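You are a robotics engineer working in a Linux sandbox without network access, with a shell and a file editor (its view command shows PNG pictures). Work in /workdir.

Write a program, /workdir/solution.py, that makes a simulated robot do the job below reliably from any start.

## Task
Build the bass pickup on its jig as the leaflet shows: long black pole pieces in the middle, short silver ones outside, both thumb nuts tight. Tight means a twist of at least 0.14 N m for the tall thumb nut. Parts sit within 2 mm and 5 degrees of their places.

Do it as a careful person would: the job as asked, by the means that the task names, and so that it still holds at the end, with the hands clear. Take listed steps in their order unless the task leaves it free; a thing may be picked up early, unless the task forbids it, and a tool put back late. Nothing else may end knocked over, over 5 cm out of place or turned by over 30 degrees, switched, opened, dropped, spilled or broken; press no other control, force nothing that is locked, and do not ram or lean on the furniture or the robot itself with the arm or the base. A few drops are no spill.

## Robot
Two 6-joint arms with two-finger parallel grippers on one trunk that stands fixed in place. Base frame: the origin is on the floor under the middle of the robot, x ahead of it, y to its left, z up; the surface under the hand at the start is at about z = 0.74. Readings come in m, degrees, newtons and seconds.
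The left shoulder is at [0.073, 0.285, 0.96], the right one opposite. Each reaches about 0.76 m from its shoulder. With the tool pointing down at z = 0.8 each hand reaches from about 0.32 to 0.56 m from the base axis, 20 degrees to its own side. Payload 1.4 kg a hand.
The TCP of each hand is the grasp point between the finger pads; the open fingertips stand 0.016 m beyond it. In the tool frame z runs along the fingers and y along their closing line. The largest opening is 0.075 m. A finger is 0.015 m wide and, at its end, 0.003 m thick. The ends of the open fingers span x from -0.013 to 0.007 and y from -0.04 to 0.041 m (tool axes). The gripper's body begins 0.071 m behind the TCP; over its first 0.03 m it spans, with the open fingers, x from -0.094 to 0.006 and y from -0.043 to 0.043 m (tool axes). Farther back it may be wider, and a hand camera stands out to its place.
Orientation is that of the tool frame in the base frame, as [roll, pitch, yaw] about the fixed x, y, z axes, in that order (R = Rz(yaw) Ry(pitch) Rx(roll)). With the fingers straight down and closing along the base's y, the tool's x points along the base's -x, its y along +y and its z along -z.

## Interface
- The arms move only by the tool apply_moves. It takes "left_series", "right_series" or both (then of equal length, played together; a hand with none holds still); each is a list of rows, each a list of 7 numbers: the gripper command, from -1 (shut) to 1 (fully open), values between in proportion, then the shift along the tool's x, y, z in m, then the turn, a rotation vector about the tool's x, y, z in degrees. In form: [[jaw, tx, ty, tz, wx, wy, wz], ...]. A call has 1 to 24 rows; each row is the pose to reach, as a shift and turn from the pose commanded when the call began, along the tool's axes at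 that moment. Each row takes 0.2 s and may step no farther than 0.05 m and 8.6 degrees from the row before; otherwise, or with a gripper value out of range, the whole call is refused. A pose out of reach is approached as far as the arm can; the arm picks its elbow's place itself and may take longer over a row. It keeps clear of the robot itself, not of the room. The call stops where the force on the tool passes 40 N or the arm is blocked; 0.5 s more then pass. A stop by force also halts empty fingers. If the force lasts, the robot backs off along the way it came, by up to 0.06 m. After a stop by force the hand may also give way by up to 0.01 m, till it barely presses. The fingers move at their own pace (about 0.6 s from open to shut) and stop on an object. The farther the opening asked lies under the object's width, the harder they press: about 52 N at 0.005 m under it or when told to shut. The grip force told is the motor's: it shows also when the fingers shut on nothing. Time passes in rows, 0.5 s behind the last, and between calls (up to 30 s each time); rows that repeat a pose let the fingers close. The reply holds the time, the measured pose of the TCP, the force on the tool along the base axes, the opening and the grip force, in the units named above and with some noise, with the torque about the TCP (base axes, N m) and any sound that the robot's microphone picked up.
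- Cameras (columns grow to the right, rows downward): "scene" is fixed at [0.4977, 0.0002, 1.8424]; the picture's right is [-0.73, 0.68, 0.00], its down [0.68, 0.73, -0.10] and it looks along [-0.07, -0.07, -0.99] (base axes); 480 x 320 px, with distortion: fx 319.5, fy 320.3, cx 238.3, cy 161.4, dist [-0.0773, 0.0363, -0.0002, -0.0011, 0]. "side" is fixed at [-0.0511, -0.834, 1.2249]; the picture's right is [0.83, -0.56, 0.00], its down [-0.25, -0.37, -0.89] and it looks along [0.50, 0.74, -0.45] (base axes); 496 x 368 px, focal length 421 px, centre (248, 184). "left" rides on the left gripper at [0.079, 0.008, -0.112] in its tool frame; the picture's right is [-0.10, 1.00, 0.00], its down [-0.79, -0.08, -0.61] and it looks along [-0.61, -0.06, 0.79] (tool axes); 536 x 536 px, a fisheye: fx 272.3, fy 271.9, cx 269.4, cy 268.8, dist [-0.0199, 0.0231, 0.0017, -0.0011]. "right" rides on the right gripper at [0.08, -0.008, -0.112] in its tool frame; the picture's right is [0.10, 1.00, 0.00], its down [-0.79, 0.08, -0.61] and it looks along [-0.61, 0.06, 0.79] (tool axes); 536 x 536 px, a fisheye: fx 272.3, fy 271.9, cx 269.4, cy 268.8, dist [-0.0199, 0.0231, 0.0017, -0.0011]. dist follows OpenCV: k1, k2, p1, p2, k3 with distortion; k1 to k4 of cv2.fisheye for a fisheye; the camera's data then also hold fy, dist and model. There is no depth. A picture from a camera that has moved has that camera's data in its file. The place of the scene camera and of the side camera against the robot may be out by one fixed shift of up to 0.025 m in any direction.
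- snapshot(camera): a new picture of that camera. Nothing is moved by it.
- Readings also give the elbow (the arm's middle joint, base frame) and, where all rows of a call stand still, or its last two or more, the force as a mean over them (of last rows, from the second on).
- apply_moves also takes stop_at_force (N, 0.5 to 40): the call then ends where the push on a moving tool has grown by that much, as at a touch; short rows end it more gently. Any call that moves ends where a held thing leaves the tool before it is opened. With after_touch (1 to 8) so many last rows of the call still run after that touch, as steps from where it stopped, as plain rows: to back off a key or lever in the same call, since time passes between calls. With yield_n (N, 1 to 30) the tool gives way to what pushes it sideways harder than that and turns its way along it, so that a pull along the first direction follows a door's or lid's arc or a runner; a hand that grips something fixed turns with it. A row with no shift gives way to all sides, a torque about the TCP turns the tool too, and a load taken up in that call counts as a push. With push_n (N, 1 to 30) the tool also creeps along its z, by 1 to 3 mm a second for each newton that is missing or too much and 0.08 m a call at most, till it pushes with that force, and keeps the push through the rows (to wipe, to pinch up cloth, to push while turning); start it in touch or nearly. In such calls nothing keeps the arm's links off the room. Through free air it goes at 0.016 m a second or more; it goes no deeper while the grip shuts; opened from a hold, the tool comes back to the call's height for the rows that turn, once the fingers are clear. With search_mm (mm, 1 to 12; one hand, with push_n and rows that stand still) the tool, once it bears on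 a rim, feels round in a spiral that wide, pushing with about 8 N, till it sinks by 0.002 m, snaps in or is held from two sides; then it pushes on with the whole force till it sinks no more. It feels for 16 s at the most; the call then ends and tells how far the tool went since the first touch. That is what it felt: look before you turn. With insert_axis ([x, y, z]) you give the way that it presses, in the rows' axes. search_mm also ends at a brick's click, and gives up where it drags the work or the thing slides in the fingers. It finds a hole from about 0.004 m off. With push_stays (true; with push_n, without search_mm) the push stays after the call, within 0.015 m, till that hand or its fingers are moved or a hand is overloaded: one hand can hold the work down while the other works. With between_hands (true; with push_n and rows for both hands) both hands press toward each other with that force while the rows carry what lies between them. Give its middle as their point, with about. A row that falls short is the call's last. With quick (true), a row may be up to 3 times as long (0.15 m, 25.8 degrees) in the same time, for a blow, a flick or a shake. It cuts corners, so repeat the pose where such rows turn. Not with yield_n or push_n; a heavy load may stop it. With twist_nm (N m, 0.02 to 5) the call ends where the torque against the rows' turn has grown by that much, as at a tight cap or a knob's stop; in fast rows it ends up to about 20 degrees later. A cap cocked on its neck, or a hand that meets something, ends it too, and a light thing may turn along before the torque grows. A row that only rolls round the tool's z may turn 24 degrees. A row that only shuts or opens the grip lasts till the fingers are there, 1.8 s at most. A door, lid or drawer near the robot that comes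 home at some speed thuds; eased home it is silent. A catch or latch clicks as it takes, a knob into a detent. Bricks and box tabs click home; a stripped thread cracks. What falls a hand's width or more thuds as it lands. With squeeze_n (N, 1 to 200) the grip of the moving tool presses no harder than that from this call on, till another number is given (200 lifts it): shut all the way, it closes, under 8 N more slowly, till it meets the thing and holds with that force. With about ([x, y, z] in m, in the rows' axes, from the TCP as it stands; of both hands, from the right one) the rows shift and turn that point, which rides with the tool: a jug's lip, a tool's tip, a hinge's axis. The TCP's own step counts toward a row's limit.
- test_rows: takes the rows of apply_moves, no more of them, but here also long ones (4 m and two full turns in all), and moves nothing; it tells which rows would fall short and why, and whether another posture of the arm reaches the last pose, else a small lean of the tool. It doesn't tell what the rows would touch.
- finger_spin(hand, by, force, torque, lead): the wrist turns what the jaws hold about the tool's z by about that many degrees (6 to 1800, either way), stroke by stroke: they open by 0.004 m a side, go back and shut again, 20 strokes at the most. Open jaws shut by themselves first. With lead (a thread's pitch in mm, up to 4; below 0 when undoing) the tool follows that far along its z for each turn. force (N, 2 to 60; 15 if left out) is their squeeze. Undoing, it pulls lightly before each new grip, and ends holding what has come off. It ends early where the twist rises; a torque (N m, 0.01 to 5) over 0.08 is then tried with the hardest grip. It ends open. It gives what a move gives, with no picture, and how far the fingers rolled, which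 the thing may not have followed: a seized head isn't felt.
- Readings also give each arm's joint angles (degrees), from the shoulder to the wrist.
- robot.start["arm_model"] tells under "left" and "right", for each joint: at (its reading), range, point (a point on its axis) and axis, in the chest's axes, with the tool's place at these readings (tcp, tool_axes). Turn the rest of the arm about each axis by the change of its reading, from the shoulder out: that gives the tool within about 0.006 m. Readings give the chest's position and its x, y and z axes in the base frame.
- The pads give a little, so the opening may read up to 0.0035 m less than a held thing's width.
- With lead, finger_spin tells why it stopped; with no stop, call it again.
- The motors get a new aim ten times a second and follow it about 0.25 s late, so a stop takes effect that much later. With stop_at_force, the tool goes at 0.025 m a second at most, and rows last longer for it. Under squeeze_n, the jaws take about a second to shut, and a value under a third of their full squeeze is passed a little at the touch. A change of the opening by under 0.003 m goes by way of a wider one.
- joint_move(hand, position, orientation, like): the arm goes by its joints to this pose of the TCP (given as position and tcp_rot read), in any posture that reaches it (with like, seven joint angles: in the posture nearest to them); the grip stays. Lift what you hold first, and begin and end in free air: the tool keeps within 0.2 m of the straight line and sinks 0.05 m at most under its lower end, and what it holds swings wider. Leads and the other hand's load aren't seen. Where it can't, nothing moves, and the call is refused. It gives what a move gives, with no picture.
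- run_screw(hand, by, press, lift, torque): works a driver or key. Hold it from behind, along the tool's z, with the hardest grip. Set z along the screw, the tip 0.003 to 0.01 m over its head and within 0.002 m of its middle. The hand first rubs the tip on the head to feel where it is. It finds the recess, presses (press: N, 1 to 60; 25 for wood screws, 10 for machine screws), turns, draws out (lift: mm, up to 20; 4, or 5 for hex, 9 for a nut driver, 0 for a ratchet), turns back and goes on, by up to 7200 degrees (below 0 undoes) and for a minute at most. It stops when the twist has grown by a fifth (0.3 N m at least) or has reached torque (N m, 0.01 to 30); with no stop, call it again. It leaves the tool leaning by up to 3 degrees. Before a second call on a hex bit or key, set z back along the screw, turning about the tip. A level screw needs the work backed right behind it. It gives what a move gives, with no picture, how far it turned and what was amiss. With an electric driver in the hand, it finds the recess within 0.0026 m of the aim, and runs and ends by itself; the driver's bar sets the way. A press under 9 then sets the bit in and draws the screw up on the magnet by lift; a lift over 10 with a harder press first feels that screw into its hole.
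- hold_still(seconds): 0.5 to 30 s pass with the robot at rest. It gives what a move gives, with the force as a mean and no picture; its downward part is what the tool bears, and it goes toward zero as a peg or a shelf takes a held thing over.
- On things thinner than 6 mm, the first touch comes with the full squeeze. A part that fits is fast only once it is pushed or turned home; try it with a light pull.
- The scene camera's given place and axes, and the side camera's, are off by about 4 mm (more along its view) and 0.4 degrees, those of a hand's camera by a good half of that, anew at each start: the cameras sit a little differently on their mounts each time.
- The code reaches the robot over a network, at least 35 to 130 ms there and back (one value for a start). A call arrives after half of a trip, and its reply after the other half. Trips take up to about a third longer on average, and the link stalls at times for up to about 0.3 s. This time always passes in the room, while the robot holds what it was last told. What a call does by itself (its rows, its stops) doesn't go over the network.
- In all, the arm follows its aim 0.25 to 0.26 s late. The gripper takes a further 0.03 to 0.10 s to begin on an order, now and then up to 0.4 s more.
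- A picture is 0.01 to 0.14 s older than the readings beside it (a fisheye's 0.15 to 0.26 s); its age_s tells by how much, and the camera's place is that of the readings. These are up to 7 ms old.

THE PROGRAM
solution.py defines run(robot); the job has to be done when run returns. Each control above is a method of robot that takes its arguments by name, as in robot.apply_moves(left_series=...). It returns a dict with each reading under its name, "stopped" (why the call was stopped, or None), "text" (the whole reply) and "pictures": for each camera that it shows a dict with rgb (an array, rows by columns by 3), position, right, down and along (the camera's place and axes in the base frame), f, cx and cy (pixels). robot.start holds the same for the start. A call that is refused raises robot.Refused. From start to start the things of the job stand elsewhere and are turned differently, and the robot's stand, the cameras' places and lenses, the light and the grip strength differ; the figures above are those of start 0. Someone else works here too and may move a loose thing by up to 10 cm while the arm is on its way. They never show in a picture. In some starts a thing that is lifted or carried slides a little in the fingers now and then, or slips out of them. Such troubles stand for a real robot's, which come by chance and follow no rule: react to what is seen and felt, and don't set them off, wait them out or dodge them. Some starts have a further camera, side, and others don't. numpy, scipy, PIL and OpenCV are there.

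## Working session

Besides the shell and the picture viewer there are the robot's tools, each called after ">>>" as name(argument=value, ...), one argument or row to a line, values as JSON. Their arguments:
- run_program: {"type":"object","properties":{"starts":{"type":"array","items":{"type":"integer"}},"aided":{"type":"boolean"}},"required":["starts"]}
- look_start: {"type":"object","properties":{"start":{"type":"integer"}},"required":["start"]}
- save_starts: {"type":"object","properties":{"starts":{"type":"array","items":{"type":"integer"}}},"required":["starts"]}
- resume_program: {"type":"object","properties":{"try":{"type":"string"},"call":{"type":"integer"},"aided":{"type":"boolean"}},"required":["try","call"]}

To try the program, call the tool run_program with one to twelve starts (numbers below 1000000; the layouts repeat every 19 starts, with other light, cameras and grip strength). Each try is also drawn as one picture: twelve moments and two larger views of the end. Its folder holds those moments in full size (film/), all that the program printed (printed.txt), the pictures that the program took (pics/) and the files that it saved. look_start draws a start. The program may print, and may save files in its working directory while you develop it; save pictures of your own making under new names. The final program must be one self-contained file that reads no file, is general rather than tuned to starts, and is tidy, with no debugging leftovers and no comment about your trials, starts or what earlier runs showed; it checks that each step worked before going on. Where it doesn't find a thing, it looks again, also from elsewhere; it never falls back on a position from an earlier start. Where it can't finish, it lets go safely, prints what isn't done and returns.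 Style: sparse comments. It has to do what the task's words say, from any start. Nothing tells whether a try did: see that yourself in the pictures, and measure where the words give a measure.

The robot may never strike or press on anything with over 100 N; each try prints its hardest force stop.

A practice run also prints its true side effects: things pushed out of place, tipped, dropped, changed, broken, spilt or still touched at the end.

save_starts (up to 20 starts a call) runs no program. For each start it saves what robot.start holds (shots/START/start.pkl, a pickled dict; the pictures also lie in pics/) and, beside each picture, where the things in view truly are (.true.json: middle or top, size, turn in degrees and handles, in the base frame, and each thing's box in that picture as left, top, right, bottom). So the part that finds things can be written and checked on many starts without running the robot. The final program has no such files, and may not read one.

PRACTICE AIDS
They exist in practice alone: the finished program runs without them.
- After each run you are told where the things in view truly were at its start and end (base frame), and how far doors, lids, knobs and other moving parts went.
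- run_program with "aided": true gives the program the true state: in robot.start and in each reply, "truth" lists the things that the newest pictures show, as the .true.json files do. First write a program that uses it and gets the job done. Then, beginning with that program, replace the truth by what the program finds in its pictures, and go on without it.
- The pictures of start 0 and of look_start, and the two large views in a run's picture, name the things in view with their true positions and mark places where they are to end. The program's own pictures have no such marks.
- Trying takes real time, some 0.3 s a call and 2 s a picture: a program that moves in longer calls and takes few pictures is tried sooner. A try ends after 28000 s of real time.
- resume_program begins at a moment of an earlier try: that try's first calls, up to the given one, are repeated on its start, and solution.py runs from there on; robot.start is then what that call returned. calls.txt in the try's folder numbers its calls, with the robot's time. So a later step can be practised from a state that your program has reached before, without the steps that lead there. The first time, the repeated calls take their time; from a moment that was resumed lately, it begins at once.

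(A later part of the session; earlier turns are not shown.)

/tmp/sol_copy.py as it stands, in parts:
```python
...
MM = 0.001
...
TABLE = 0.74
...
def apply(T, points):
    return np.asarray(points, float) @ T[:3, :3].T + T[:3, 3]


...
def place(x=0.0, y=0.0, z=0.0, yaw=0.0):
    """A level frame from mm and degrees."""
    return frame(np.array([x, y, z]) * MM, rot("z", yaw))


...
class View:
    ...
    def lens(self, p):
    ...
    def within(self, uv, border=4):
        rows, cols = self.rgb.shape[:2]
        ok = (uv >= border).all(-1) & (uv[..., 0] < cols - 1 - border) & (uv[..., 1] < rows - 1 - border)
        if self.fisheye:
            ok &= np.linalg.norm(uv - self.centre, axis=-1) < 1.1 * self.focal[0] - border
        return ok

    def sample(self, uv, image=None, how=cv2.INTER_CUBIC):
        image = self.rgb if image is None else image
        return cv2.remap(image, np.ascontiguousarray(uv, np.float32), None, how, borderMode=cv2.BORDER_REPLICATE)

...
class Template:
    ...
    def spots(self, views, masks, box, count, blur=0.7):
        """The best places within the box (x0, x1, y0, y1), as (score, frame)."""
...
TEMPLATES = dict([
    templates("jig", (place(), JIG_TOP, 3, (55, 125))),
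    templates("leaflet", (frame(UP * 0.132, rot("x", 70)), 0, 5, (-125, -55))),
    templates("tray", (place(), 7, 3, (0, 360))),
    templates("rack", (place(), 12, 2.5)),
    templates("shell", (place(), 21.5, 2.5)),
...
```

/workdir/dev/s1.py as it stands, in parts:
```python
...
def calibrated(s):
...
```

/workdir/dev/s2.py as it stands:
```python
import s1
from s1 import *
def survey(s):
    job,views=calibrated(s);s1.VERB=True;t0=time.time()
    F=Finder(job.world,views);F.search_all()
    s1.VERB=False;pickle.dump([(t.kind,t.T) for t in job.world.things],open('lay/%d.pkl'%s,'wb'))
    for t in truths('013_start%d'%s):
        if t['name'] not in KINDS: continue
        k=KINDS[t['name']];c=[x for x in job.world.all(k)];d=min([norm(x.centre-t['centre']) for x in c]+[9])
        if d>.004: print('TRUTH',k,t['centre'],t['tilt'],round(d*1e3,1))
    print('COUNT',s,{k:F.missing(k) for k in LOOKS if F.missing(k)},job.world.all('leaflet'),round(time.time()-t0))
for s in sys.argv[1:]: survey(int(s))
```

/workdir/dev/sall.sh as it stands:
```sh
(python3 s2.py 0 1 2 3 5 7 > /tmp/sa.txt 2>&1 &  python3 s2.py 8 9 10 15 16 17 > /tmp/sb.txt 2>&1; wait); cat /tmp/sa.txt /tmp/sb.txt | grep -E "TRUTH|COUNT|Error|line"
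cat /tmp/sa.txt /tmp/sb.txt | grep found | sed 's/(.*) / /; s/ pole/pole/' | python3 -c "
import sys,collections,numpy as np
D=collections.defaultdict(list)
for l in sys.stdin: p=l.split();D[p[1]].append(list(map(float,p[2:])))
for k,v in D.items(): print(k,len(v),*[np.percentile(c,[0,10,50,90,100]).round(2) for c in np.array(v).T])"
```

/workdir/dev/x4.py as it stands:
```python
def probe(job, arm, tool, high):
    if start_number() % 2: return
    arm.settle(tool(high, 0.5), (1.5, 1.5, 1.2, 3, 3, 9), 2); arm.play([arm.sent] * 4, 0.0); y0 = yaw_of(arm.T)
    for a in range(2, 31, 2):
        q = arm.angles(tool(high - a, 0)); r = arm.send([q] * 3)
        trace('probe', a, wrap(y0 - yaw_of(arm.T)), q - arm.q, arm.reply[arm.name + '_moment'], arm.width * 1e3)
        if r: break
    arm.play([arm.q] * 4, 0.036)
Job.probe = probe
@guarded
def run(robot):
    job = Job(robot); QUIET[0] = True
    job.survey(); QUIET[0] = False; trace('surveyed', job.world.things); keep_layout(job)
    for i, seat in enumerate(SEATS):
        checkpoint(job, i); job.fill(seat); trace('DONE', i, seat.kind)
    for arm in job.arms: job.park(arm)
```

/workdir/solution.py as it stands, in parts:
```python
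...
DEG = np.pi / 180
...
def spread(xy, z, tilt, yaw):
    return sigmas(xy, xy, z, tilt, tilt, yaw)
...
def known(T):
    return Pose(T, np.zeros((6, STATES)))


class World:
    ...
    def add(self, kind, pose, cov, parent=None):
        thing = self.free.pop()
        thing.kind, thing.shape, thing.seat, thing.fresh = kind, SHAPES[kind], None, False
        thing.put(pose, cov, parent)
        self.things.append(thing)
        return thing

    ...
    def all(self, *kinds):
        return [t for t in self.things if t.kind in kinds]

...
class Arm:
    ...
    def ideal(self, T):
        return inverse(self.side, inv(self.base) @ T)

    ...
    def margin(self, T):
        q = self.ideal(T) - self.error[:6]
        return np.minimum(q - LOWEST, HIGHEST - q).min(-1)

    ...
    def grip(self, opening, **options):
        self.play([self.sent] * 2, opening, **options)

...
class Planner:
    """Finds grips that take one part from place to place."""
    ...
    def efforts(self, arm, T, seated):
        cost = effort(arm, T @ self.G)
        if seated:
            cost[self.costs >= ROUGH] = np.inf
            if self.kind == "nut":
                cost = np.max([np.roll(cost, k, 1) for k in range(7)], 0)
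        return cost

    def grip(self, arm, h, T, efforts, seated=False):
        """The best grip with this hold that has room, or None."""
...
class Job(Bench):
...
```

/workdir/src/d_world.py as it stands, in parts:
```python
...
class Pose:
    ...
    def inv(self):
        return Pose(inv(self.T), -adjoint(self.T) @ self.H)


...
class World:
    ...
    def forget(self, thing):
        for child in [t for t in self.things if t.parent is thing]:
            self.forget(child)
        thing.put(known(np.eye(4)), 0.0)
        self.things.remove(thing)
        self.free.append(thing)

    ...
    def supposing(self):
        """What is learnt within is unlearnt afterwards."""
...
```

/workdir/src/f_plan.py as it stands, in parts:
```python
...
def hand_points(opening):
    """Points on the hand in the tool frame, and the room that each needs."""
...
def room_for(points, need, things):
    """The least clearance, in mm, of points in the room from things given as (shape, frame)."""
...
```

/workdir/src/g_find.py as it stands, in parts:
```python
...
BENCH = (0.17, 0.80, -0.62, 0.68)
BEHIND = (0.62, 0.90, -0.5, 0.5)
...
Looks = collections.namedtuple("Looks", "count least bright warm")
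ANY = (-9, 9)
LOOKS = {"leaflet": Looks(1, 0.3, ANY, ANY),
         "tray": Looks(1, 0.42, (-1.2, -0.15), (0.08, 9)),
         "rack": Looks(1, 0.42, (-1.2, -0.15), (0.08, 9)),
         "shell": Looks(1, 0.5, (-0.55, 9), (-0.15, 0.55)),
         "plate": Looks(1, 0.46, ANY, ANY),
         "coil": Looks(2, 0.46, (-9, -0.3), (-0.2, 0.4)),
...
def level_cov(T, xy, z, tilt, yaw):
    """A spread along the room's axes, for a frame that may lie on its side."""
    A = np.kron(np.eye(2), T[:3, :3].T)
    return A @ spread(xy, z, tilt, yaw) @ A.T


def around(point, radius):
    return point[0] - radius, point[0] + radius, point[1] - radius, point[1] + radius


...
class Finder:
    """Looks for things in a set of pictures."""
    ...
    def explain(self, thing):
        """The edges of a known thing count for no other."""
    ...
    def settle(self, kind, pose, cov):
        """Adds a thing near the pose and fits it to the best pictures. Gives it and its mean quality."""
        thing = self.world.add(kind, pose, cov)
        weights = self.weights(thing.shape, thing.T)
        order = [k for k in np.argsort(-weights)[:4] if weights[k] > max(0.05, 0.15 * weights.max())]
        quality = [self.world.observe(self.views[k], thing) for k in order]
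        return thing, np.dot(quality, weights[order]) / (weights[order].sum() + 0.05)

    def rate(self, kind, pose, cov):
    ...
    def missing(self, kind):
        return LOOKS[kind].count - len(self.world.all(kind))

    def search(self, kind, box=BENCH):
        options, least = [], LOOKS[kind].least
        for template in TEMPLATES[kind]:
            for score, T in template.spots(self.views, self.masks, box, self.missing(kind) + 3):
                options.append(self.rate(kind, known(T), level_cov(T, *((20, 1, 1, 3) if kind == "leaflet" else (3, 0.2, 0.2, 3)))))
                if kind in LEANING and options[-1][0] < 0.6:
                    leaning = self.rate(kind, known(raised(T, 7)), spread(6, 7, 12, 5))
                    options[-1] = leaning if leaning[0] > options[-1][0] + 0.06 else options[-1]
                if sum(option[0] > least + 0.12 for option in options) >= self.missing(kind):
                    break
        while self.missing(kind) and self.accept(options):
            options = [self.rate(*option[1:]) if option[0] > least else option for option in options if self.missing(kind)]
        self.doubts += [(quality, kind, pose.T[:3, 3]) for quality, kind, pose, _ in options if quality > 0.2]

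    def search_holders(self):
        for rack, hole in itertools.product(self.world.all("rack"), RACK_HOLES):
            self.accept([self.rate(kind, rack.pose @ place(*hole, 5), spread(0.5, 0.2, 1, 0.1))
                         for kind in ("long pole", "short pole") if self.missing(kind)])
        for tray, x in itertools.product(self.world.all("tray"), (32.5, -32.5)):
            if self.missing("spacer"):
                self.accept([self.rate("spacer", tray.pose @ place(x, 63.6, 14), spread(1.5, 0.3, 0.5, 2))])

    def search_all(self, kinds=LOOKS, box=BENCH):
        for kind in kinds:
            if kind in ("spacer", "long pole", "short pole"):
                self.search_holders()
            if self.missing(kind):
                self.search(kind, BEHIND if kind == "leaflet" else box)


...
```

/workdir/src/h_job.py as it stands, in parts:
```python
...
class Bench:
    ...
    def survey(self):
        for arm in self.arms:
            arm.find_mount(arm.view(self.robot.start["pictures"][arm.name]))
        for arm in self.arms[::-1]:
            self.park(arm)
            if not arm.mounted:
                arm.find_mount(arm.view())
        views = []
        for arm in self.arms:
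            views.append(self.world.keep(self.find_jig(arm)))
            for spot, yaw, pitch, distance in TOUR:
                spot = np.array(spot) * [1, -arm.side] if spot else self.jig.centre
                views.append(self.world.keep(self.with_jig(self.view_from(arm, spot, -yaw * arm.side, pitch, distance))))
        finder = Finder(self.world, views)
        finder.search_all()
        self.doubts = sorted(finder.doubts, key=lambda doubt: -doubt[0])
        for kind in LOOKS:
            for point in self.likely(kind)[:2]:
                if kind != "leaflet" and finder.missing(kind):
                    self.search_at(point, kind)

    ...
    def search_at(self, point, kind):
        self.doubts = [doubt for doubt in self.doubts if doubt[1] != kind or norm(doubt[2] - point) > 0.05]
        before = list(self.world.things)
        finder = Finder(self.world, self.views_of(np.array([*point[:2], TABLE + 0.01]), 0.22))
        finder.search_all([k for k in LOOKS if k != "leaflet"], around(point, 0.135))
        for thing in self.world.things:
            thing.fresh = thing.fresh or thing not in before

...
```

```bash
cd /workdir/dev; cat > pl.py <<'EOF'
import pickle,os,sys,numpy as np
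os.makedirs('/tmp/fake_start0',exist_ok=True);os.chdir('/tmp/fake_start0')
G={'__name__':'sol'};exec(open('/workdir/solution.py').read(),G);globals().update({k:v for k,v in G.items() if not k.startswith('__')})
class R:
    def __init__(s,n): s.start=pickle.load(open(f'/workdir/shots/{n%19}/start.pkl','rb'))
def load(s):
    job=Job(R(s))
    for kind,T in pickle.load(open('/workdir/dev/lay/%d.pkl'%(s%19),'rb')): job.world.add(kind,known(T),spread(.1,.1,.1,.1))
    job.jig=job.world.all('jig')[0];return job
EOF
cat > p9.py <<'EOF'
from pl import *
job=load(0);print(job.world.things)
t=job.world.all('shell')[0];P=Planner(job.world,job.arms,t);arm=job.arms[1]
e=P.efforts(arm,t.T,False)
for h,hold in enumerate(P.holds):
    tools=t.T@P.G[h]
    m=arm.margin(tools)
    if m.max()>-25: print(hold.style.width,hold.style.at,round(np.arcsin(-hold.G[2,0])/DEG),m,e[h],arm.ideal(tools[m.argmax()]),P.grip(arm,h,t.T,e[h]))
EOF
python3 p9.py | cut -c1-220
```

```text
[jig(499,-80,-0.9,90,0.1), leaflet(754,-143,131.8,-96,70.9), tray(526,153,0.1,93,0.2), rack(460,-306,0.1,110,0.0), shell(689,-355,0.1,54,0.2), plate(329,-12,7.7,71,6.6), coil(464,297,0.2,90,0.0), coil(327,78,0.1,116,0.1)
59.1 (0, 0) -50 [-21.32 -15.65] [inf inf] [-19.65  96.99  13.76  50.95  43.16 114.95] None
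59.1 (0, 0) -45 [-17.6  -15.65] [inf inf] [-18.91  95.29  13.76  54.84  47.93 113.92] None
59.1 (0, 0) -40 [-15.65 -15.65] [inf inf] [  5.27  93.46  13.76 102.62 118.76 -40.65] None
59.1 (0, 0) -35 [-15.65 -15.65] [inf inf] [  4.68  92.31  13.76  99.32 115.7  -43.15] None
59.1 (0, 0) -30 [-15.65 -15.65] [inf inf] [  4.02  91.23  13.76  96.2  112.47 -45.42] None
59.1 (0, 0) -25 [-15.65 -15.65] [inf inf] [  3.27  90.23  13.76  93.25 109.08 -47.48] None
59.1 (0, 0) -20 [-15.65 -15.65] [inf inf] [  2.46  89.33  13.76  90.43 105.56 -49.34] None
59.1 (0, 0) -15 [-15.65 -15.65] [inf inf] [  1.57  88.52  13.76  87.73 101.9  -51.02] None
59.1 (0, 0) -10 [-15.65 -15.65] [inf inf] [  0.61  87.82  13.76  85.13  98.11 -52.53] None
59.1 (0, 0) -5 [-15.65 -15.65] [inf inf] [ -0.41  87.22  13.76  82.6   94.2  -53.88] None
59.1 (0, 0) 0 [-15.65 -15.65] [inf inf] [ -1.49  86.74  13.76  80.13  90.17 -55.07] None
59.1 (0, 0) 5 [-15.65 -15.65] [inf inf] [ -2.63  86.33  13.76  77.76  86.02 -56.12] None
59.1 (0, 0) 10 [-15.65 -15.65] [inf inf] [ -3.82  86.05  13.76  75.39  81.78 -57.02] None
59.1 (0, 0) 15 [-15.65 -15.65] [inf inf] [ -5.05  85.91  13.76  73.02  77.44 -57.77] None
59.1 (0, 0) 20 [-15.65 -15.65] [inf inf] [ -6.31  85.92  13.76  70.61  73.   -58.36] None
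59.1 (0, 0) 25 [-15.65 -15.65] [inf inf] [ -7.6   86.08  13.76  68.12  68.49 -58.79] None
59.1 (0, 0) 30 [-15.65 -15.65] [inf inf] [ -8.9   86.41  13.76  65.53  63.92 -59.04] None
59.1 (0, 0) 35 [-15.65 -15.65] [inf inf] [-10.19  86.9   13.76  62.79  59.28 -59.07] None
59.1 (0, 0) 40 [-15.65 -16.79] [inf inf] [-11.48  87.57  13.76  59.85  54.61 -58.85] None
59.1 (0, 0) 45 [-15.65 -20.66] [inf inf] [-12.74  88.42  13.76  56.62  49.91 -58.33] None
59.1 (0, 0) 50 [-15.65 -24.83] [inf inf] [-13.96  89.45  13.76  53.02  45.2  -57.43] None
59.1 (0, 0) 55 [-15.65 -29.26] [inf inf] [-15.13  90.69  13.76  48.89  40.53 -56.03] None
59.1 (0, 0) 60 [-15.65 -33.97] [inf inf] [-16.23  92.14  13.76  44.03  35.9  -53.95] None
59.1 (0, 0) 65 [  3.85 -38.93] [4.04  inf] [-17.26  84.32  33.26  28.16  31.39 -50.94] None
59.1 (30, 0) -50 [-22.06 -15.65] [inf inf] [-22.62  97.22  13.76  53.81  42.3  110.75] None
59.1 (30, 0) -50 [-15.65 -20.04] [inf inf] [-16.76  97.39  13.76  47.7   44.13 118.89] None
59.1 (30, 0) -45 [-18.29 -15.65] [inf inf] [-21.86  95.55  13.76  57.2   47.18 110.04] None
59.1 (30, 0) -45 [-15.65 -16.37] [inf inf] [-16.05  95.68  13.76  52.03  48.78 117.57] None
59.1 (30, 0) -40 [-15.65 -15.65] [inf inf] [  7.01  93.65  13.76 103.24 117.89 -38.94] None
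59.1 (30, 0) -40 [-15.65 -15.65] [inf inf] [-15.23  94.1   13.76  55.91  53.48 116.73] None
59.1 (30, 0) -35 [-15.65 -15.65] [inf inf] [  6.45  92.52  13.76  99.85 114.93 -41.39] None
59.1 (30, 0) -35 [-15.65 -15.65] [inf inf] [-14.31  92.65  13.76  59.45  58.19 116.29] None
59.1 (30, 0) -30 [-15.65 -15.65] [inf inf] [  5.82  91.47  13.76  96.64 111.8  -43.61] None
59.1 (30, 0) -30 [-15.65 -15.65] [inf inf] [-13.31  91.35  13.76  62.74  62.91 116.16] None
59.1 (30, 0) -25 [-15.65 -15.65] [inf inf] [  5.11  90.51  13.76  93.57 108.53 -45.63] None
59.1 (30, 0) -25 [-15.65 -15.65] [inf inf] [-12.24  90.2   13.76  65.84  67.6  116.3 ] None
59.1 (30, 0) -20 [-15.65 -15.65] [inf inf] [  4.34  89.62  13.76  90.64 105.11 -47.45] None
59.1 (30, 0) -20 [-15.65 -15.65] [inf inf] [-11.11  89.2   13.76  68.81  72.26 116.67] None
59.1 (30, 0) -15 [-15.65 -15.65] [inf inf] [  3.5   88.84  13.76  87.81 101.56 -49.08] None
59.1 (30, 0) -15 [-15.65 -15.65] [inf inf] [ -9.94  88.35  13.76  71.68  76.86 117.26] None
59.1 (30, 0) -10 [-15.65 -15.65] [inf inf] [  2.59  88.15  13.76  85.07  97.87 -50.54] None
59.1 (30, 0) -10 [-15.65 -15.65] [inf inf] [ -8.73  87.67  13.76  74.49  81.4  118.04] None
59.1 (30, 0) -5 [-15.65 -15.65] [inf inf] [  1.62  87.58  13.76  82.39  94.07 -51.84] None
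59.1 (30, 0) -5 [-15.65 -15.65] [inf inf] [ -7.49  87.15  13.76  77.28  85.86 119.01] None
59.1 (30, 0) 0 [-15.65 -15.65] [inf inf] [  0.6   87.11  13.76  79.77  90.14 -52.98] None
59.1 (30, 0) 0 [-15.65 -15.65] [inf inf] [ -6.25  86.79  13.76  80.07  90.22 120.17] None
59.1 (30, 0) 5 [-15.65 -15.65] [inf inf] [ -0.48  86.72  13.76  77.22  86.11 -53.97] None
59.1 (30, 0) 5 [-15.65 -15.65] [inf inf] [ -5.02  86.53  13.76  82.94  94.47 121.51] None
59.1 (30, 0) 10 [-15.65 -15.65] [inf inf] [ -1.61  86.45  13.76  74.68  81.97 -54.8 ] None
59.1 (30, 0) 10 [-15.65 -15.65] [inf inf] [ -3.8   86.43  13.76  85.87  98.6  123.04] None
59.1 (30, 0) 15 [-15.65 -15.65] [inf inf] [ -2.78  86.32  13.76  72.11  77.73 -55.47] None
59.1 (30, 0) 15 [-15.65 -15.65] [inf inf] [ -2.6   86.48  13.76  88.88 102.59 124.77] None
59.1 (30, 0) 20 [-15.65 -15.65] [inf inf] [ -3.98  86.34  13.76  69.49  73.41 -55.97] None
59.1 (30, 0) 20 [-15.65 -15.65] [inf inf] [ -1.44  86.68  13.76  91.99 106.44 126.71] None
59.1 (30, 0) 25 [-15.65 -15.65] [inf inf] [ -5.21  86.51  13.76  66.79  69.01 -56.29] None
59.1 (30, 0) 25 [-15.65 -15.65] [inf inf] [ -0.32  87.03  13.76  95.23 110.11 128.87] None
59.1 (30, 0) 30 [-15.65 -15.65] [inf inf] [ -6.44  86.84  13.76  63.95  64.55 -56.4 ] None
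59.1 (30, 0) 30 [-15.65 -15.65] [inf inf] [  0.76  87.52  13.76  98.61 113.61 131.26] None
59.1 (30, 0) 35 [-15.65 -15.65] [inf inf] [ -7.68  87.35  13.76  60.94  60.03 -56.29] None
59.1 (30, 0) 35 [-15.91 -15.65] [inf inf] [-12.82  87.07  13.76  64.15  58.57 -62.02] None
59.1 (30, 0) 40 [-15.65 -15.65] [inf inf] [ -8.91  88.02  13.76  57.7   55.47 -55.9 ] None
59.1 (30, 0) 40 [-18.81 -15.65] [inf inf] [-14.16  87.74  13.76  61.52  53.78 -62.  ] None
59.1 (30, 0) 45 [-15.65 -19.33] [inf inf] [-10.12  88.89  13.76  54.14  50.9  -55.18] None
59.1 (30, 0) 45 [-22.   -15.65] [inf inf] [-15.47  88.58  13.76  58.66  48.97 -61.71] None
59.1 (30, 0) 50 [-15.65 -23.46] [inf inf] [-11.29  89.94  13.76  50.17  46.33 -54.05] None
59.1 (30, 0) 50 [-25.6  -15.65] [inf inf] [-16.74  89.6   13.76  55.47  44.14 -61.09] None
59.1 (30, 0) 55 [-15.65 -27.89] [inf inf] [-12.41  91.21  13.76  45.62  41.8  -52.38] None
59.1 (30, 0) 55 [-30.04 -15.65] [inf inf] [-17.96  90.81  13.76  51.82  39.32 -60.02] None
59.1 (30, 0) 60 [-15.65 -32.63] [inf inf] [-13.47  92.7   13.76  40.31  37.35 -50.01] None
59.1 (30, 0) 60 [-34.72   1.07] [inf inf] [-19.1   84.06  30.48  38.97  34.55 -58.33] None
59.1 (30, 0) 65 [-11.9  -37.66] [inf inf] [-14.46  92.63  17.51  32.01  33.04 -46.69] None
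59.1 (30, 0) 65 [-39.63   9.18] [ inf 3.19] [-20.16  81.74  38.59  29.56  29.84 -55.76] None
46.6 (0, 16) -40 [-27.92 -22.72] [inf inf] [-11.38  92.8   13.76 111.23  74.43  19.86] None
46.6 (0, 16) -40 [-22.41 -30.1 ] [inf inf] [-10.35  92.87  13.76 110.93  73.8   20.71] None
46.6 (0, 16) -35 [-26.82 -18.95] [inf inf] [-11.07  91.66  13.76 107.46  76.01  21.36] None
46.6 (0, 16) -35 [-18.69 -28.98] [inf inf] [-10.01  91.7   13.76 107.2   75.44  22.28] None
46.6 (0, 16) -30 [-26.07 -15.65] [inf inf] [-10.71  90.59  13.76 103.71  77.71  22.76] None
46.6 (0, 16) -30 [-15.65 -28.19] [inf inf] [ -9.62  90.58  13.76 103.5   77.2   23.75] None
46.6 (0, 16) -25 [-25.64 -15.65] [inf inf] [-10.31  89.59  13.76  99.96  79.52  24.05] None
46.6 (0, 16) -25 [-15.65 -27.71] [inf inf] [-9.19 89.54 13.76 99.8  79.08 25.1 ] None
46.6 (0, 16) -20 [-25.49 -15.65] [inf inf] [-9.87 88.67 13.76 96.2  81.45 25.23] None
46.6 (0, 16) -20 [-15.65 -27.5 ] [inf inf] [-8.71 88.59 13.76 96.11 81.08 26.34] None
46.6 (0, 16) -15 [-25.61 -15.65] [inf inf] [-9.38 87.83 13.76 92.43 83.49 26.3 ] None
46.6 (0, 16) -15 [-15.65 -27.55] [inf inf] [-8.19 87.72 13.76 92.41 83.2  27.47] None
46.6 (0, 16) -10 [-25.96 -15.65] [inf inf] [-8.86 87.09 13.76 88.64 85.63 27.24] None
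46.6 (0, 16) -10 [-15.65 -27.84] [inf inf] [-7.62 86.95 13.76 88.69 85.43 28.47] None
46.6 (0, 16) -5 [-26.53 -15.65] [inf inf] [-8.29 86.46 13.76 84.8  87.88 28.06] None
46.6 (0, 16) -5 [-15.65 -28.33] [inf inf] [-7.   86.29 13.76 84.93 87.77 29.34] None
46.6 (0, 16) 0 [-27.3  -15.65] [inf inf] [-7.68 85.94 13.76 80.91 90.23 28.74] None
46.6 (0, 16) 0 [-15.65 -29.03] [inf inf] [-6.34 85.75 13.76 81.11 90.22 30.08] None
46.6 (0, 16) 5 [-28.26 -15.65] [inf inf] [-7.04 85.5  13.76 77.   92.68 29.27] None
46.6 (0, 16) 5 [-15.65 -29.9 ] [inf inf] [-5.64 85.28 13.76 77.28 92.77 30.67] None
46.6 (0, 16) 10 [-29.38 -15.65] [inf inf] [-6.35 85.19 13.76 72.98 95.21 29.65] None
46.6 (0, 16) 10 [-15.65 -30.95] [inf inf] [-4.9  84.95 13.76 73.36 95.41 31.1 ] None
46.6 (0, 16) 15 [-30.66 -15.65] [inf inf] [-5.64 85.04 13.76 68.85 97.82 29.87] None
46.6 (0, 16) 15 [-15.65 -32.15] [inf inf] [-4.12 84.78 13.76 69.32 98.14 31.37] None
46.6 (0, 16) 20 [-32.09 -15.65] [inf inf] [ -4.89  85.06  13.76  64.56 100.5   29.9 ] None
46.6 (0, 16) 20 [-15.65 -33.49] [inf inf] [ -3.3   84.79  13.76  65.11 100.95  31.45] None
46.6 (0, 16) 25 [-33.66 -15.65] [inf inf] [ -4.12  85.26  13.76  60.08 103.23  29.74] None
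46.6 (0, 16) 25 [-15.65 -34.97] [inf inf] [ -2.46  84.99  13.76  60.72 103.82  31.34] None
46.6 (0, 16) 30 [-35.36 -15.65] [inf inf] [ -3.32  85.67  13.76  55.36 106.01  29.36] None
46.6 (0, 16) 30 [-15.65 -36.58] [inf inf] [ -1.59  85.4   13.76  56.09 106.74  31.  ] None
46.6 (0, 16) 35 [-37.17 -15.65] [inf inf] [ -2.51  86.3   13.76  50.38 108.81  28.74] None
46.6 (0, 16) 35 [  2.85 -38.3 ] [inf inf] [ -0.7   77.01  32.26  41.72 109.7   30.42] None
46.6 (0, 16) 40 [-39.09 -15.65] [inf inf] [ -1.7   87.18  13.76  45.06 111.62  27.86] None
46.6 (0, 16) 40 [ 19.48 -40.12] [0.85  inf] [  0.19  69.81  48.89  27.95 112.66  29.56] None
46.6 (0, 16) 45 [-41.11  12.66] [inf 1.5] [ -0.88  74.51  42.07  24.88 114.39  26.69] None
46.6 (0, 16) 45 [ 30.12 -42.04] [1.13  inf] [  1.09  65.81  59.53  16.84 115.61  28.4 ] None
46.6 (0, 16) 50 [-43.21  24.59] [ inf 1.45] [ -0.07  70.12  54.    12.64 117.11  25.2 ] None
46.6 (0, 16) 50 [ 38.31 -44.04] [1.45  inf] [  1.98  63.32  67.72   6.51 118.5   26.9 ] None
46.6 (0, 16) 55 [-45.39  33.11] [ inf 1.82] [  0.71  67.71  62.52   1.64 119.73  23.35] None
46.6 (0, 16) 55 [ 44.94 -46.12] [1.82  inf] [  2.84  61.92  74.34  -3.54 121.3   25.02] None
46.6 (0, 16) 60 [-47.63  39.66] [ inf 2.22] [  1.47  66.58  69.07  -8.89 122.21  21.13] None
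46.6 (0, 16) 60 [ 50.32 -48.26] [2.22  inf] [  3.68  61.46  79.73 -13.56 123.97  22.73] None
46.6 (0, 16) 65 [-49.92  44.7 ] [ inf 2.67] [  2.19  66.5   74.11 -19.22 124.5   18.52] None
46.6 (0, 16) 65 [ 51.56 -50.44] [2.67  inf] [  4.46  61.89  84.   -23.64 126.44  19.99] None
```

```bash
cd /workdir/dev; cat > p9.py <<'EOF'
from pl import *
job=load(0)
t=job.world.all('shell')[0];P=Planner(job.world,job.arms,t);arm=job.arms[1]
e=P.efforts(arm,t.T,False)
for h,hold in enumerate(P.holds):
    for k in np.flatnonzero(e[h]<np.inf):
        tool=t.T@P.G[h,k];pts,need=hand_points(hold.style.width+7.4);pts=apply(tool,pts)
        print(hold.style.width,round(np.arcsin(-hold.G[2,0])/DEG),k,round(e[h,k],1),[(o.kind,round(room_for(pts,need,[(o.shape,o.T)]),1)) for o in job.world.things if room_for(pts,need,[(o.shape,o.T)])<8],round((pts[:,2]-TABLE-need).min()/MM,1))
print(job.world.things[8:])
EOF
python3 p9.py | cut -c1-320; ls ../runs/013_start0/pics | head -20
```

```text
59.1 65 0 4.0 [('shell', np.float64(1.3)), ('nut', np.float64(-17.6))] -25.5
59.1 65 1 3.2 [('shell', np.float64(3.1)), ('nut', np.float64(1.7))] -28.4
46.6 40 0 0.8 [('leaflet', np.float64(-0.9)), ('shell', np.float64(-3.5))] 18.0
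46.6 45 1 1.5 [('leaflet', np.float64(-15.3)), ('shell', np.float64(-3.5))] 18.1
46.6 45 0 1.1 [('leaflet', np.float64(-0.7)), ('shell', np.float64(-3.5))] 18.0
46.6 50 1 1.5 [('leaflet', np.float64(-15.3)), ('shell', np.float64(-3.5))] 18.1
46.6 50 0 1.5 [('leaflet', np.float64(-0.6)), ('shell', np.float64(-3.5))] 18.0
46.6 55 1 1.8 [('leaflet', np.float64(-15.4)), ('shell', np.float64(-3.5))] 10.7
46.6 55 0 1.8 [('leaflet', np.float64(-0.4)), ('shell', np.float64(-3.5))] 10.6
46.6 60 1 2.2 [('leaflet', np.float64(-15.6)), ('shell', np.float64(-3.5))] -2.2
46.6 60 0 2.2 [('leaflet', np.float64(-0.2)), ('shell', np.float64(-3.5))] -2.3
46.6 65 1 2.7 [('leaflet', np.float64(-15.9)), ('shell', np.float64(-3.5))] -15.0
46.6 65 0 2.7 [('leaflet', np.float64(-0.0)), ('shell', np.float64(-3.5))] -15.1
[long pole(481,-314,5.0,110,0.3), short pole(449,-326,5.1,110,0.4), short pole(471,-286,4.9,110,0.4), long pole(439,-298,5.0,110,0.2), short pole(492,-342,5.0,110,0.5), long pole(460,-354,5.0,110,0.2), long pole(460,-258,5.1,110,0.3), spacer(461,181,14.3,93,0.1), spacer(465,116,14.2,93,0.1), nut(600,-468,-0.1,0,0.1), n
000_left.json
000_left.png
000_right.json
000_right.png
000_scene.json
000_scene.png
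000_side.json
000_side.png
005_left.json
005_left.png
008_left.json
008_left.png
010_left.json
010_left.png
014_left.json
014_left.png
017_left.json
017_left.png
019_left.json
019_left.png
```

```bash
cd /workdir; ls runs/013_start0/pics/*right.png; python3 - <<'EOF'
import cv2,glob,numpy as np
fs=sorted(glob.glob('/workdir/runs/013_start0/pics/*right.png'))
a=cv2.imread('/workdir/runs/013_start0/pics/000_scene.png');
ims=[cv2.imread(f) for f in fs]
print(len(ims))
cv2.imwrite('/workdir/v/a.png',np.hstack([ims[4],cv2.resize(cv2.imread('/workdir/runs/013_start0/pics/000_side.png'),(722,536))]))
EOF
```

```text
runs/013_start0/pics/000_right.png
runs/013_start0/pics/026_right.png
runs/013_start0/pics/028_right.png
runs/013_start0/pics/031_right.png
runs/013_start0/pics/033_right.png
runs/013_start0/pics/036_right.png
runs/013_start0/pics/038_right.png
runs/013_start0/pics/041_right.png
8
```

View /workdir/v/a.png

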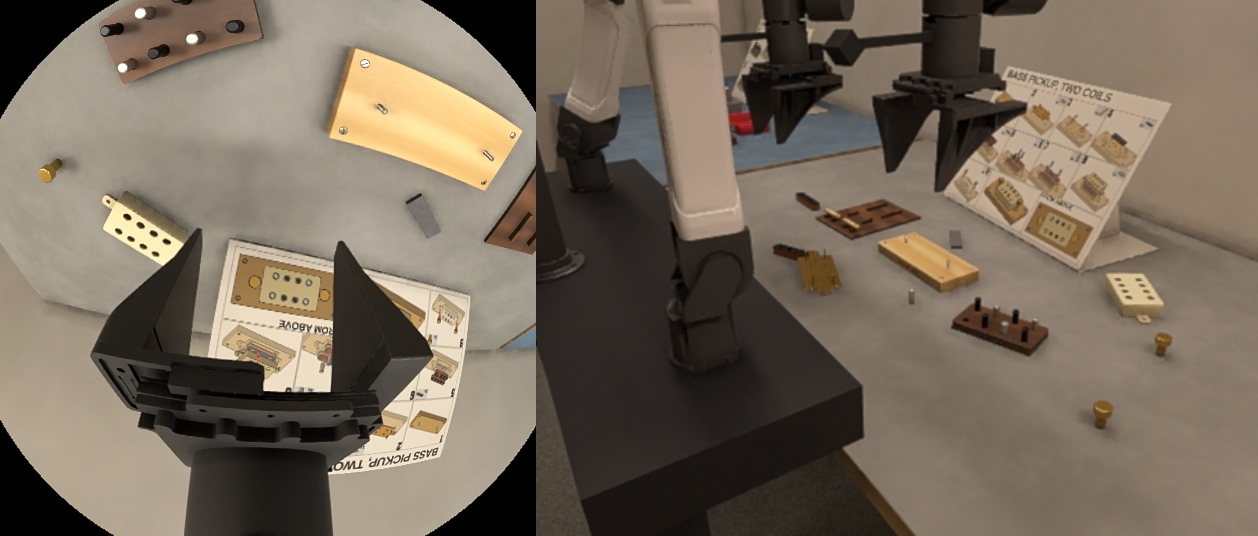

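```bash
cd /workdir/dev; cat > p9.py <<'EOF'
from pl import *
L=pickle.load(open('/workdir/dev/layouts.pkl','rb'))
for s in (0,1,2,3,5,7,8,9,10,13,15,16,17):
    job=load(s);print(s,job.world.all('leaflet','jig'),[(t['centre'],t['size'],t['yaw']) for t in L[s] if 'leaf' in t['name']])
EOF
python3 p9.py | cut -c1-320; cat s1.py; grep -h -i leaflet ../runs/01[34]*/printed.txt | head -3; ls ../runs/013_start0/ ../runs/014* | head -40
```

```text
0 [jig(499,-80,-0.9,90,0.1), leaflet(754,-143,131.8,-96,70.9)] []
1 [jig(449,-30,0.8,90,0.1), leaflet(709,-106,134.8,-93,68.9)] []
2 [jig(499,-30,-0.9,90,0.1), leaflet(764,-85,131.8,-100,69.3)] [([0.83, 0.053, 0.873], [0.42, 0.193, 0.265], -99.0)]
3 [jig(549,120,-1.0,90,0.1), leaflet(790,254,132.3,-92,69.7)] []
5 [jig(451,-31,-0.5,90,0.1), leaflet(732,33,130.6,-88,69.7)] [([0.773, 0.035, 0.873], [0.42, 0.193, 0.265], -88.0)]
7 [jig(450,120,-1.0,90,0.1), leaflet(697,182,133.5,-98,68.8)] []
8 [jig(549,-29,-0.8,90,0.1), leaflet(793,-114,134.9,-81,69.3)] []
9 [jig(500,70,-1.1,90,0.1), leaflet(754,107,132.7,-86,69.5)] []
10 [jig(498,20,-0.4,90,0.1), leaflet(761,139,132.9,-87,69.4)] []
13 [jig(500,69,0.7,90,0.1), leaflet(762,47,129.5,-86,70.4)] []
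15 [jig(451,21,0.5,90,0.1), leaflet(752,42,130.0,-87,70.4)] []
16 [jig(450,20,-1.0,90,0.1), leaflet(745,83,132.4,-89,69.7)] []
17 [jig(449,-77,-0.7,90,0.1), leaflet(719,-192,132.7,-90,69.7)] []
from rep import *
import rep
QUIET[0]=True
G['trace']=lambda *a:print(*[round(float(x),2) if isinstance(x,float) else x for x in a]) if VERB else None
VERB=False
def calibrated(s):
    views=[];first=set()
    for job,arm,view in replay_views('013_start%d'%s):
        w=job.world;guess=None
        if arm.name not in first:
            sc,T=TEMPLATES['jig'][0].spots([view],[clear_part(view)],(.33,.67,-.22,.27),1,1.5)[0]
            if not w.things: job.jig=w.add('jig',known(T),spread(40,.3,.05,8))
            guess=inv(view.camera().T)@T;first.add(arm.name)
        if clearness(view,job.jig.shape,job.jig.T)>.12: w.observe(view,job.jig,guess=guess,least=.45)
        views.append(w.keep(view))
    return job,views
../runs/013_start0/:
calls.txt
dbg.txt
film
film.png
pics
printed.txt
rec
solution.py
start.pkl

../runs/014_start13:
calls.txt
ck
dbg.txt
film
film.png
layout.pkl
ov
pics
printed.txt
solution.py

../runs/014_start15:
calls.txt
ck
dbg.txt
film
film.png
layout.pkl
ov
pics
printed.txt
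solution.py

../runs/014_start20:
calls.txt
ck
dbg.txt
film
```

```bash
cd /workdir/dev; cat > s10.py <<'EOF'
import s1
from s1 import *
for s in sys.argv[1:]:
    job,views=calibrated(int(s));F=Finder(job.world,views);F.search('leaflet',BEHIND);lf=job.world.all('leaflet')[0];T=lf.T
    print(s,lf);job.world.forget(lf);F=Finder(job.world,views);t0=time.time()
    # strips just inside and outside of the two ends
    out=[]
    for d in np.arange(-200,201,5):
        sc=0
        for end in (1,-1):
            num=den=0
            for view,mask in zip(views,F.masks):
                C=inv(view.camera().T)@T;ys=np.linspace(-130,130,27)
                uv=[view.lens(apply(C,np.c_[0*ys+d+end*(210+o),ys,0*ys]*MM))[None] for o in (-5,6)]
                w=view.sample(uv[0],mask,cv2.INTER_LINEAR)[0]*view.sample(uv[1],mask,cv2.INTER_LINEAR)[0]*view.within(uv[0][0])*view.within(uv[1][0])
                a,b=[np.log(view.sample(u,how=cv2.INTER_LINEAR)[0].min(1)+8) for u in uv]
                num+=(w*np.tanh((a-b)/.15)).sum();den+=w.sum()
            sc+=num/(den+10)
        out.append((round(float(sc),2),int(d)))
    print(sorted(out)[::-1][:7],round(time.time()-t0,1))
EOF
(python3 s10.py 0 1 2 3 5 7 > /tmp/sa.txt 2>&1 &  python3 s10.py 8 9 10 15 16 17 > /tmp/sb.txt 2>&1; wait); cat /tmp/sa.txt /tmp/sb.txt
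```

```text
0 leaflet(755,-143,132.0,-96,70.8)
[(1.0, -100), (0.91, -105), (0.54, -95), (0.32, 200), (0.21, 195), (0.2, 130), (0.2, -5)] 1.5
1 leaflet(709,-104,133.1,-93,68.5)
[(0.65, -35), (0.57, -40), (0.49, -30), (0.29, -25), (0.22, -20), (0.2, -190), (0.17, 55)] 1.4
2 leaflet(764,-83,131.9,-100,70.0)
[(0.65, -145), (0.56, -150), (0.45, -140), (0.3, 155), (0.22, 150), (0.22, -135), (0.19, 85)] 1.7
3 leaflet(791,255,132.0,-92,69.8)
[(0.79, 15), (0.74, 20), (0.34, 10), (0.29, 25), (0.28, -140), (0.26, 105), (0.25, -30)] 2.0
5 leaflet(732,34,130.6,-87,69.9)
[(0.96, 0), (0.8, 5), (0.77, -5), (0.36, -155), (0.34, -150), (0.29, -160), (0.19, 90)] 2.0
7 leaflet(697,182,132.1,-98,68.4)
[(0.93, 15), (0.73, 20), (0.57, 10), (0.37, -30), (0.37, -140), (0.36, -135), (0.28, -35)] 1.2
8 leaflet(795,-115,133.9,-81,68.8)
[(0.68, -15), (0.67, -10), (0.31, -5), (0.29, -20), (0.26, 75), (0.21, -170), (0.19, 85)] 1.4
9 leaflet(755,107,132.3,-87,69.5)
[(0.91, 20), (0.78, 15), (0.61, 10), (0.43, -140), (0.34, -145), (0.33, 25), (0.33, -135)] 1.5
10 leaflet(764,139,132.5,-87,69.4)
[(0.93, 15), (0.87, 20), (0.65, 10), (0.45, 25), (0.31, -135), (0.31, -140), (0.22, -35)] 1.6
15 leaflet(753,42,131.0,-88,70.3)
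[(1.0, 0), (0.94, 5), (0.46, -5), (0.39, -150), (0.36, -155), (0.26, 10), (0.22, 90)] 1.8
16 leaflet(745,81,131.7,-89,69.4)
[(0.78, 15), (0.77, 20), (0.63, 10), (0.44, -140), (0.41, -145), (0.3, -135), (0.25, 25)] 1.5
17 leaflet(718,-191,131.6,-89,69.5)
[(0.79, 5), (0.73, 0), (0.36, -5), (0.35, 10), (0.21, -45), (0.21, -200), (0.2, -150)] 1.6
```

```bash
cd /workdir; python3 - <<'EOF'
p='src/g_find.py';s=open(p).read()
s=s.replace('''            for score, T in template.spots(self.views, self.masks, box, self.missing(kind) + 3):
                options.append(self.rate(kind, known(T), level_cov(T, *((20, 1, 1, 3) if kind == "leaflet" else (3, 0.2, 0.2, 3)))))
''','''            for _, T in template.spots(self.views, self.masks, box, self.missing(kind) + 3):
                options.append(self.rate(kind, known(T), level_cov(T, 3, 0.2, 0.2, 3)))
''')
s=s.replace('''    def search_holders(self):
''','''    def brighter(self, T, inside, outside):
        """How surely the points inside are whiter than those outside."""
        total = count = 0
        for view, mask in zip(self.views, self.masks):
            uv = view.lens(apply(inv(view.camera().T) @ T, np.stack([inside, outside])))
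            weight = (view.sample(uv, mask, cv2.INTER_LINEAR) * view.within(uv)).prod(0)
            white = np.log(view.sample(uv, how=cv2.INTER_LINEAR).min(-1) + 8)
            total, count = total + np.tanh((white[0] - white[1]) / 0.15) @ weight, count + weight.sum()
        return total / (count + 10)

    def search_leaflet(self):
        """Its foot gives a line, and its white margins the place along that."""
        ends = [np.array([(end * x, y, 0) for y in range(-130, 131, 10)]) * MM for end in (1, -1) for x in (205, 216)]
        options = []
        for _, T in TEMPLATES["leaflet"][0].spots(self.views, self.masks, BEHIND, 3):
            with self.world.supposing():
                T = self.settle("leaflet", known(T), level_cov(T, 20, 1, 1, 3))[0].T
            options += [T @ place(x) for x in range(-200, 201, 5)]
        T = max(options, key=lambda T: self.brighter(T, *ends[:2]) + self.brighter(T, *ends[2:]))
        self.explain(self.world.add("leaflet", known(T), spread(3, 3, 1, 1)))

    def search_holders(self):
''')
s=s.replace('''    def search_all(self, kinds=LOOKS, box=BENCH):
        for kind in kinds:
''','''    def search_all(self, box=BENCH):
        for kind in LOOKS:
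''')
s=s.replace('self.search(kind, BEHIND if kind == "leaflet" else box)','self.search(kind, box)')
s=s.replace('''LOOKS = {"leaflet": Looks(1, 0.3, ANY, ANY),
         "tray"''','''LOOKS = {"tray"''')
s=s.replace('def search(self, kind, box=BENCH):','def search(self, kind, box):')
open(p,'w').write(s)
p='src/h_job.py';s=open(p).read()
s=s.replace('''        finder.search_all()
''','''        finder.search_leaflet()
        finder.search_all()
''').replace('if kind != "leaflet" and finder.missing(kind):','if finder.missing(kind):').replace('finder.search_all([k for k in LOOKS if k != "leaflet"], around(point, 0.135))','finder.search_all(around(point, 0.135))')
open(p,'w').write(s)
p='dev/s2.py';s=open(p).read()
s=s.replace('F.search_all()','F.search_leaflet();F.search_all()');open(p,'w').write(s)
EOF
cd dev; ./mk.sh x4.py; cat rep.py | head -30; time bash sall.sh
```

```text
# replays recorded replies: from rep import *; robot=Replay(dir)
import pickle,os,sys,glob,time,json,numpy as np
G={'__name__':'sol'};exec(open('/workdir/solution.py').read(),G);globals().update({k:v for k,v in G.items() if not k.startswith('__')})
def records(run):
    d=glob.glob('/workdir/runs/'+run)[0]
    return pickle.load(open(d+'/start.pkl','rb')),[pickle.load(open(f,'rb')) for f in sorted(glob.glob(d+'/rec/*.pkl'))]
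class Stub:
    def __init__(s,start): s.start=start
def replay_views(run):
    """yields (job, arm, view) for each hand picture"""
    start,rec=records(run);job=Job(Stub(start))
    for arm in job.arms: arm.find_mount(arm.view(start['pictures'][arm.name]))
    for name,r in rec:
        if name!='snapshot':
            for arm in job.arms:
                q=np.array(r[arm.name+'_joint angles'])[[0,1,3,4,5,6]]
                if np.abs(q-arm.q).max()>0.3: arm.take(r)
        else:
            for arm in job.arms:
                if arm.name in r['pictures']: yield job,arm,arm.view(r['pictures'][arm.name])
def truths(run):
    start,rec=records(run);L=list(start['truth'])
    for name,r in rec: L+=r.get('truth') or []
    return list({(t['name'],tuple(np.round(t['centre'],2))):t for t in L}.values())
COUNT 0 {} [leaflet(768,-43,131.6,-96,69.5)] 54
COUNT 1 {} [leaflet(714,-73,130.0,-91,69.8)] 49
TRUTH coil [0.34, 0.265, 0.746] 0 150.0
COUNT 2 {'coil': 1} [leaflet(788,60,130.1,-100,70.0)] 45
COUNT 3 {} [leaflet(789,238,132.3,-91,70.2)] 34
COUNT 5 {} [leaflet(732,37,131.1,-88,69.0)] 59
TRUTH coil [0.718, 0.471, 0.746] 0 527.4
COUNT 7 {'coil': 1} [leaflet(694,166,132.5,-98,68.5)] 61
TRUTH bar [0.621, 0.228, 0.757] 15 9000.0
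COUNT 8 {'bar': 1} [leaflet(796,-104,130.5,-79,69.5)] 49
TRUTH long pole [0.525, -0.196, 0.754] 0 176.4
COUNT 9 {} [leaflet(756,87,132.1,-87,69.5)] 42
TRUTH coil [0.341, -0.009, 0.747] 0 301.9
TRUTH shell [0.57, -0.156, 0.751] 0 4.1
COUNT 10 {'coil': 1} [leaflet(763,125,132.6,-88,70.2)] 58
COUNT 15 {} [leaflet(753,37,131.0,-88,70.3)] 42
TRUTH plate [0.636, 0.289, 0.763] 21 9000.0
COUNT 16 {'plate': 1} [leaflet(746,68,131.8,-90,70.0)] 66
TRUTH plate [0.599, 0.046, 0.753] 8 4.3
TRUTH spacer [0.437, 0.157, 0.757] 0 4.7
TRUTH spacer [0.437, 0.092, 0.757] 0 4.6
TRUTH coil [0.412, 0.238, 0.746] 0 4.9
TRUTH shell [0.565, -0.391, 0.751] 0 4.2
COUNT 17 {'nut': 1} [leaflet(717,-195,131.7,-89,70.1)] 61
tray 12 [0.5  0.51 0.62 0.67 0.67] [-0.74 -0.69 -0.66 -0.57 -0.44] [0.25 0.38 0.43 0.46 0.47]
rack 12 [0.46 0.5  0.57 0.66 0.72] [-0.75 -0.72 -0.55 -0.47 -0.47] [0.24 0.25 0.3  0.38 0.44]
shell 12 [0.54 0.56 0.65 0.72 0.75] [-0.21 -0.17 -0.07  0.03  0.05] [0.03 0.08 0.14 0.25 0.27]
plate 11 [0.53 0.55 0.69 0.73 0.73] [-0.56 -0.54 -0.41  0.1   0.33] [-0.15  0.74  0.89  0.93  0.95]
coil 21 [0.49 0.56 0.62 0.71 0.73] [-1.23 -1.21 -1.   -0.77 -0.61] [-0.01  0.01  0.08  0.16  0.18]
longpole 48 [0.39 0.5  0.59 0.66 0.7 ] [-1.41 -1.26 -0.94 -0.66 -0.47] [-0.09 -0.08 -0.03  0.07  0.13]
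shortpole 48 [0.38 0.44 0.52 0.59 0.69] [-0.16  0.12  0.33  0.47  0.53] [-0.18 -0.15 -0.03  0.01  0.06]
spacer 24 [0.47 0.54 0.64 0.73 0.8 ] [0.18 0.19 0.22 0.25 0.26] [0.15 0.19 0.3  0.39 0.41]
nut 23 [0.51 0.53 0.64 0.72 0.75] [-0.47 -0.44 -0.23  0.2   0.26] [0.28 0.37 0.84 0.91 0.93]
bar 11 [0.48 0.48 0.59 0.65 0.67] [-0.33 -0.29 -0.26 -0.24 -0.22] [-0.04 -0.03 -0.02 -0.02 -0.02]
real	5m42.398s
user	10m56.561s
sys	0m2.398s
```

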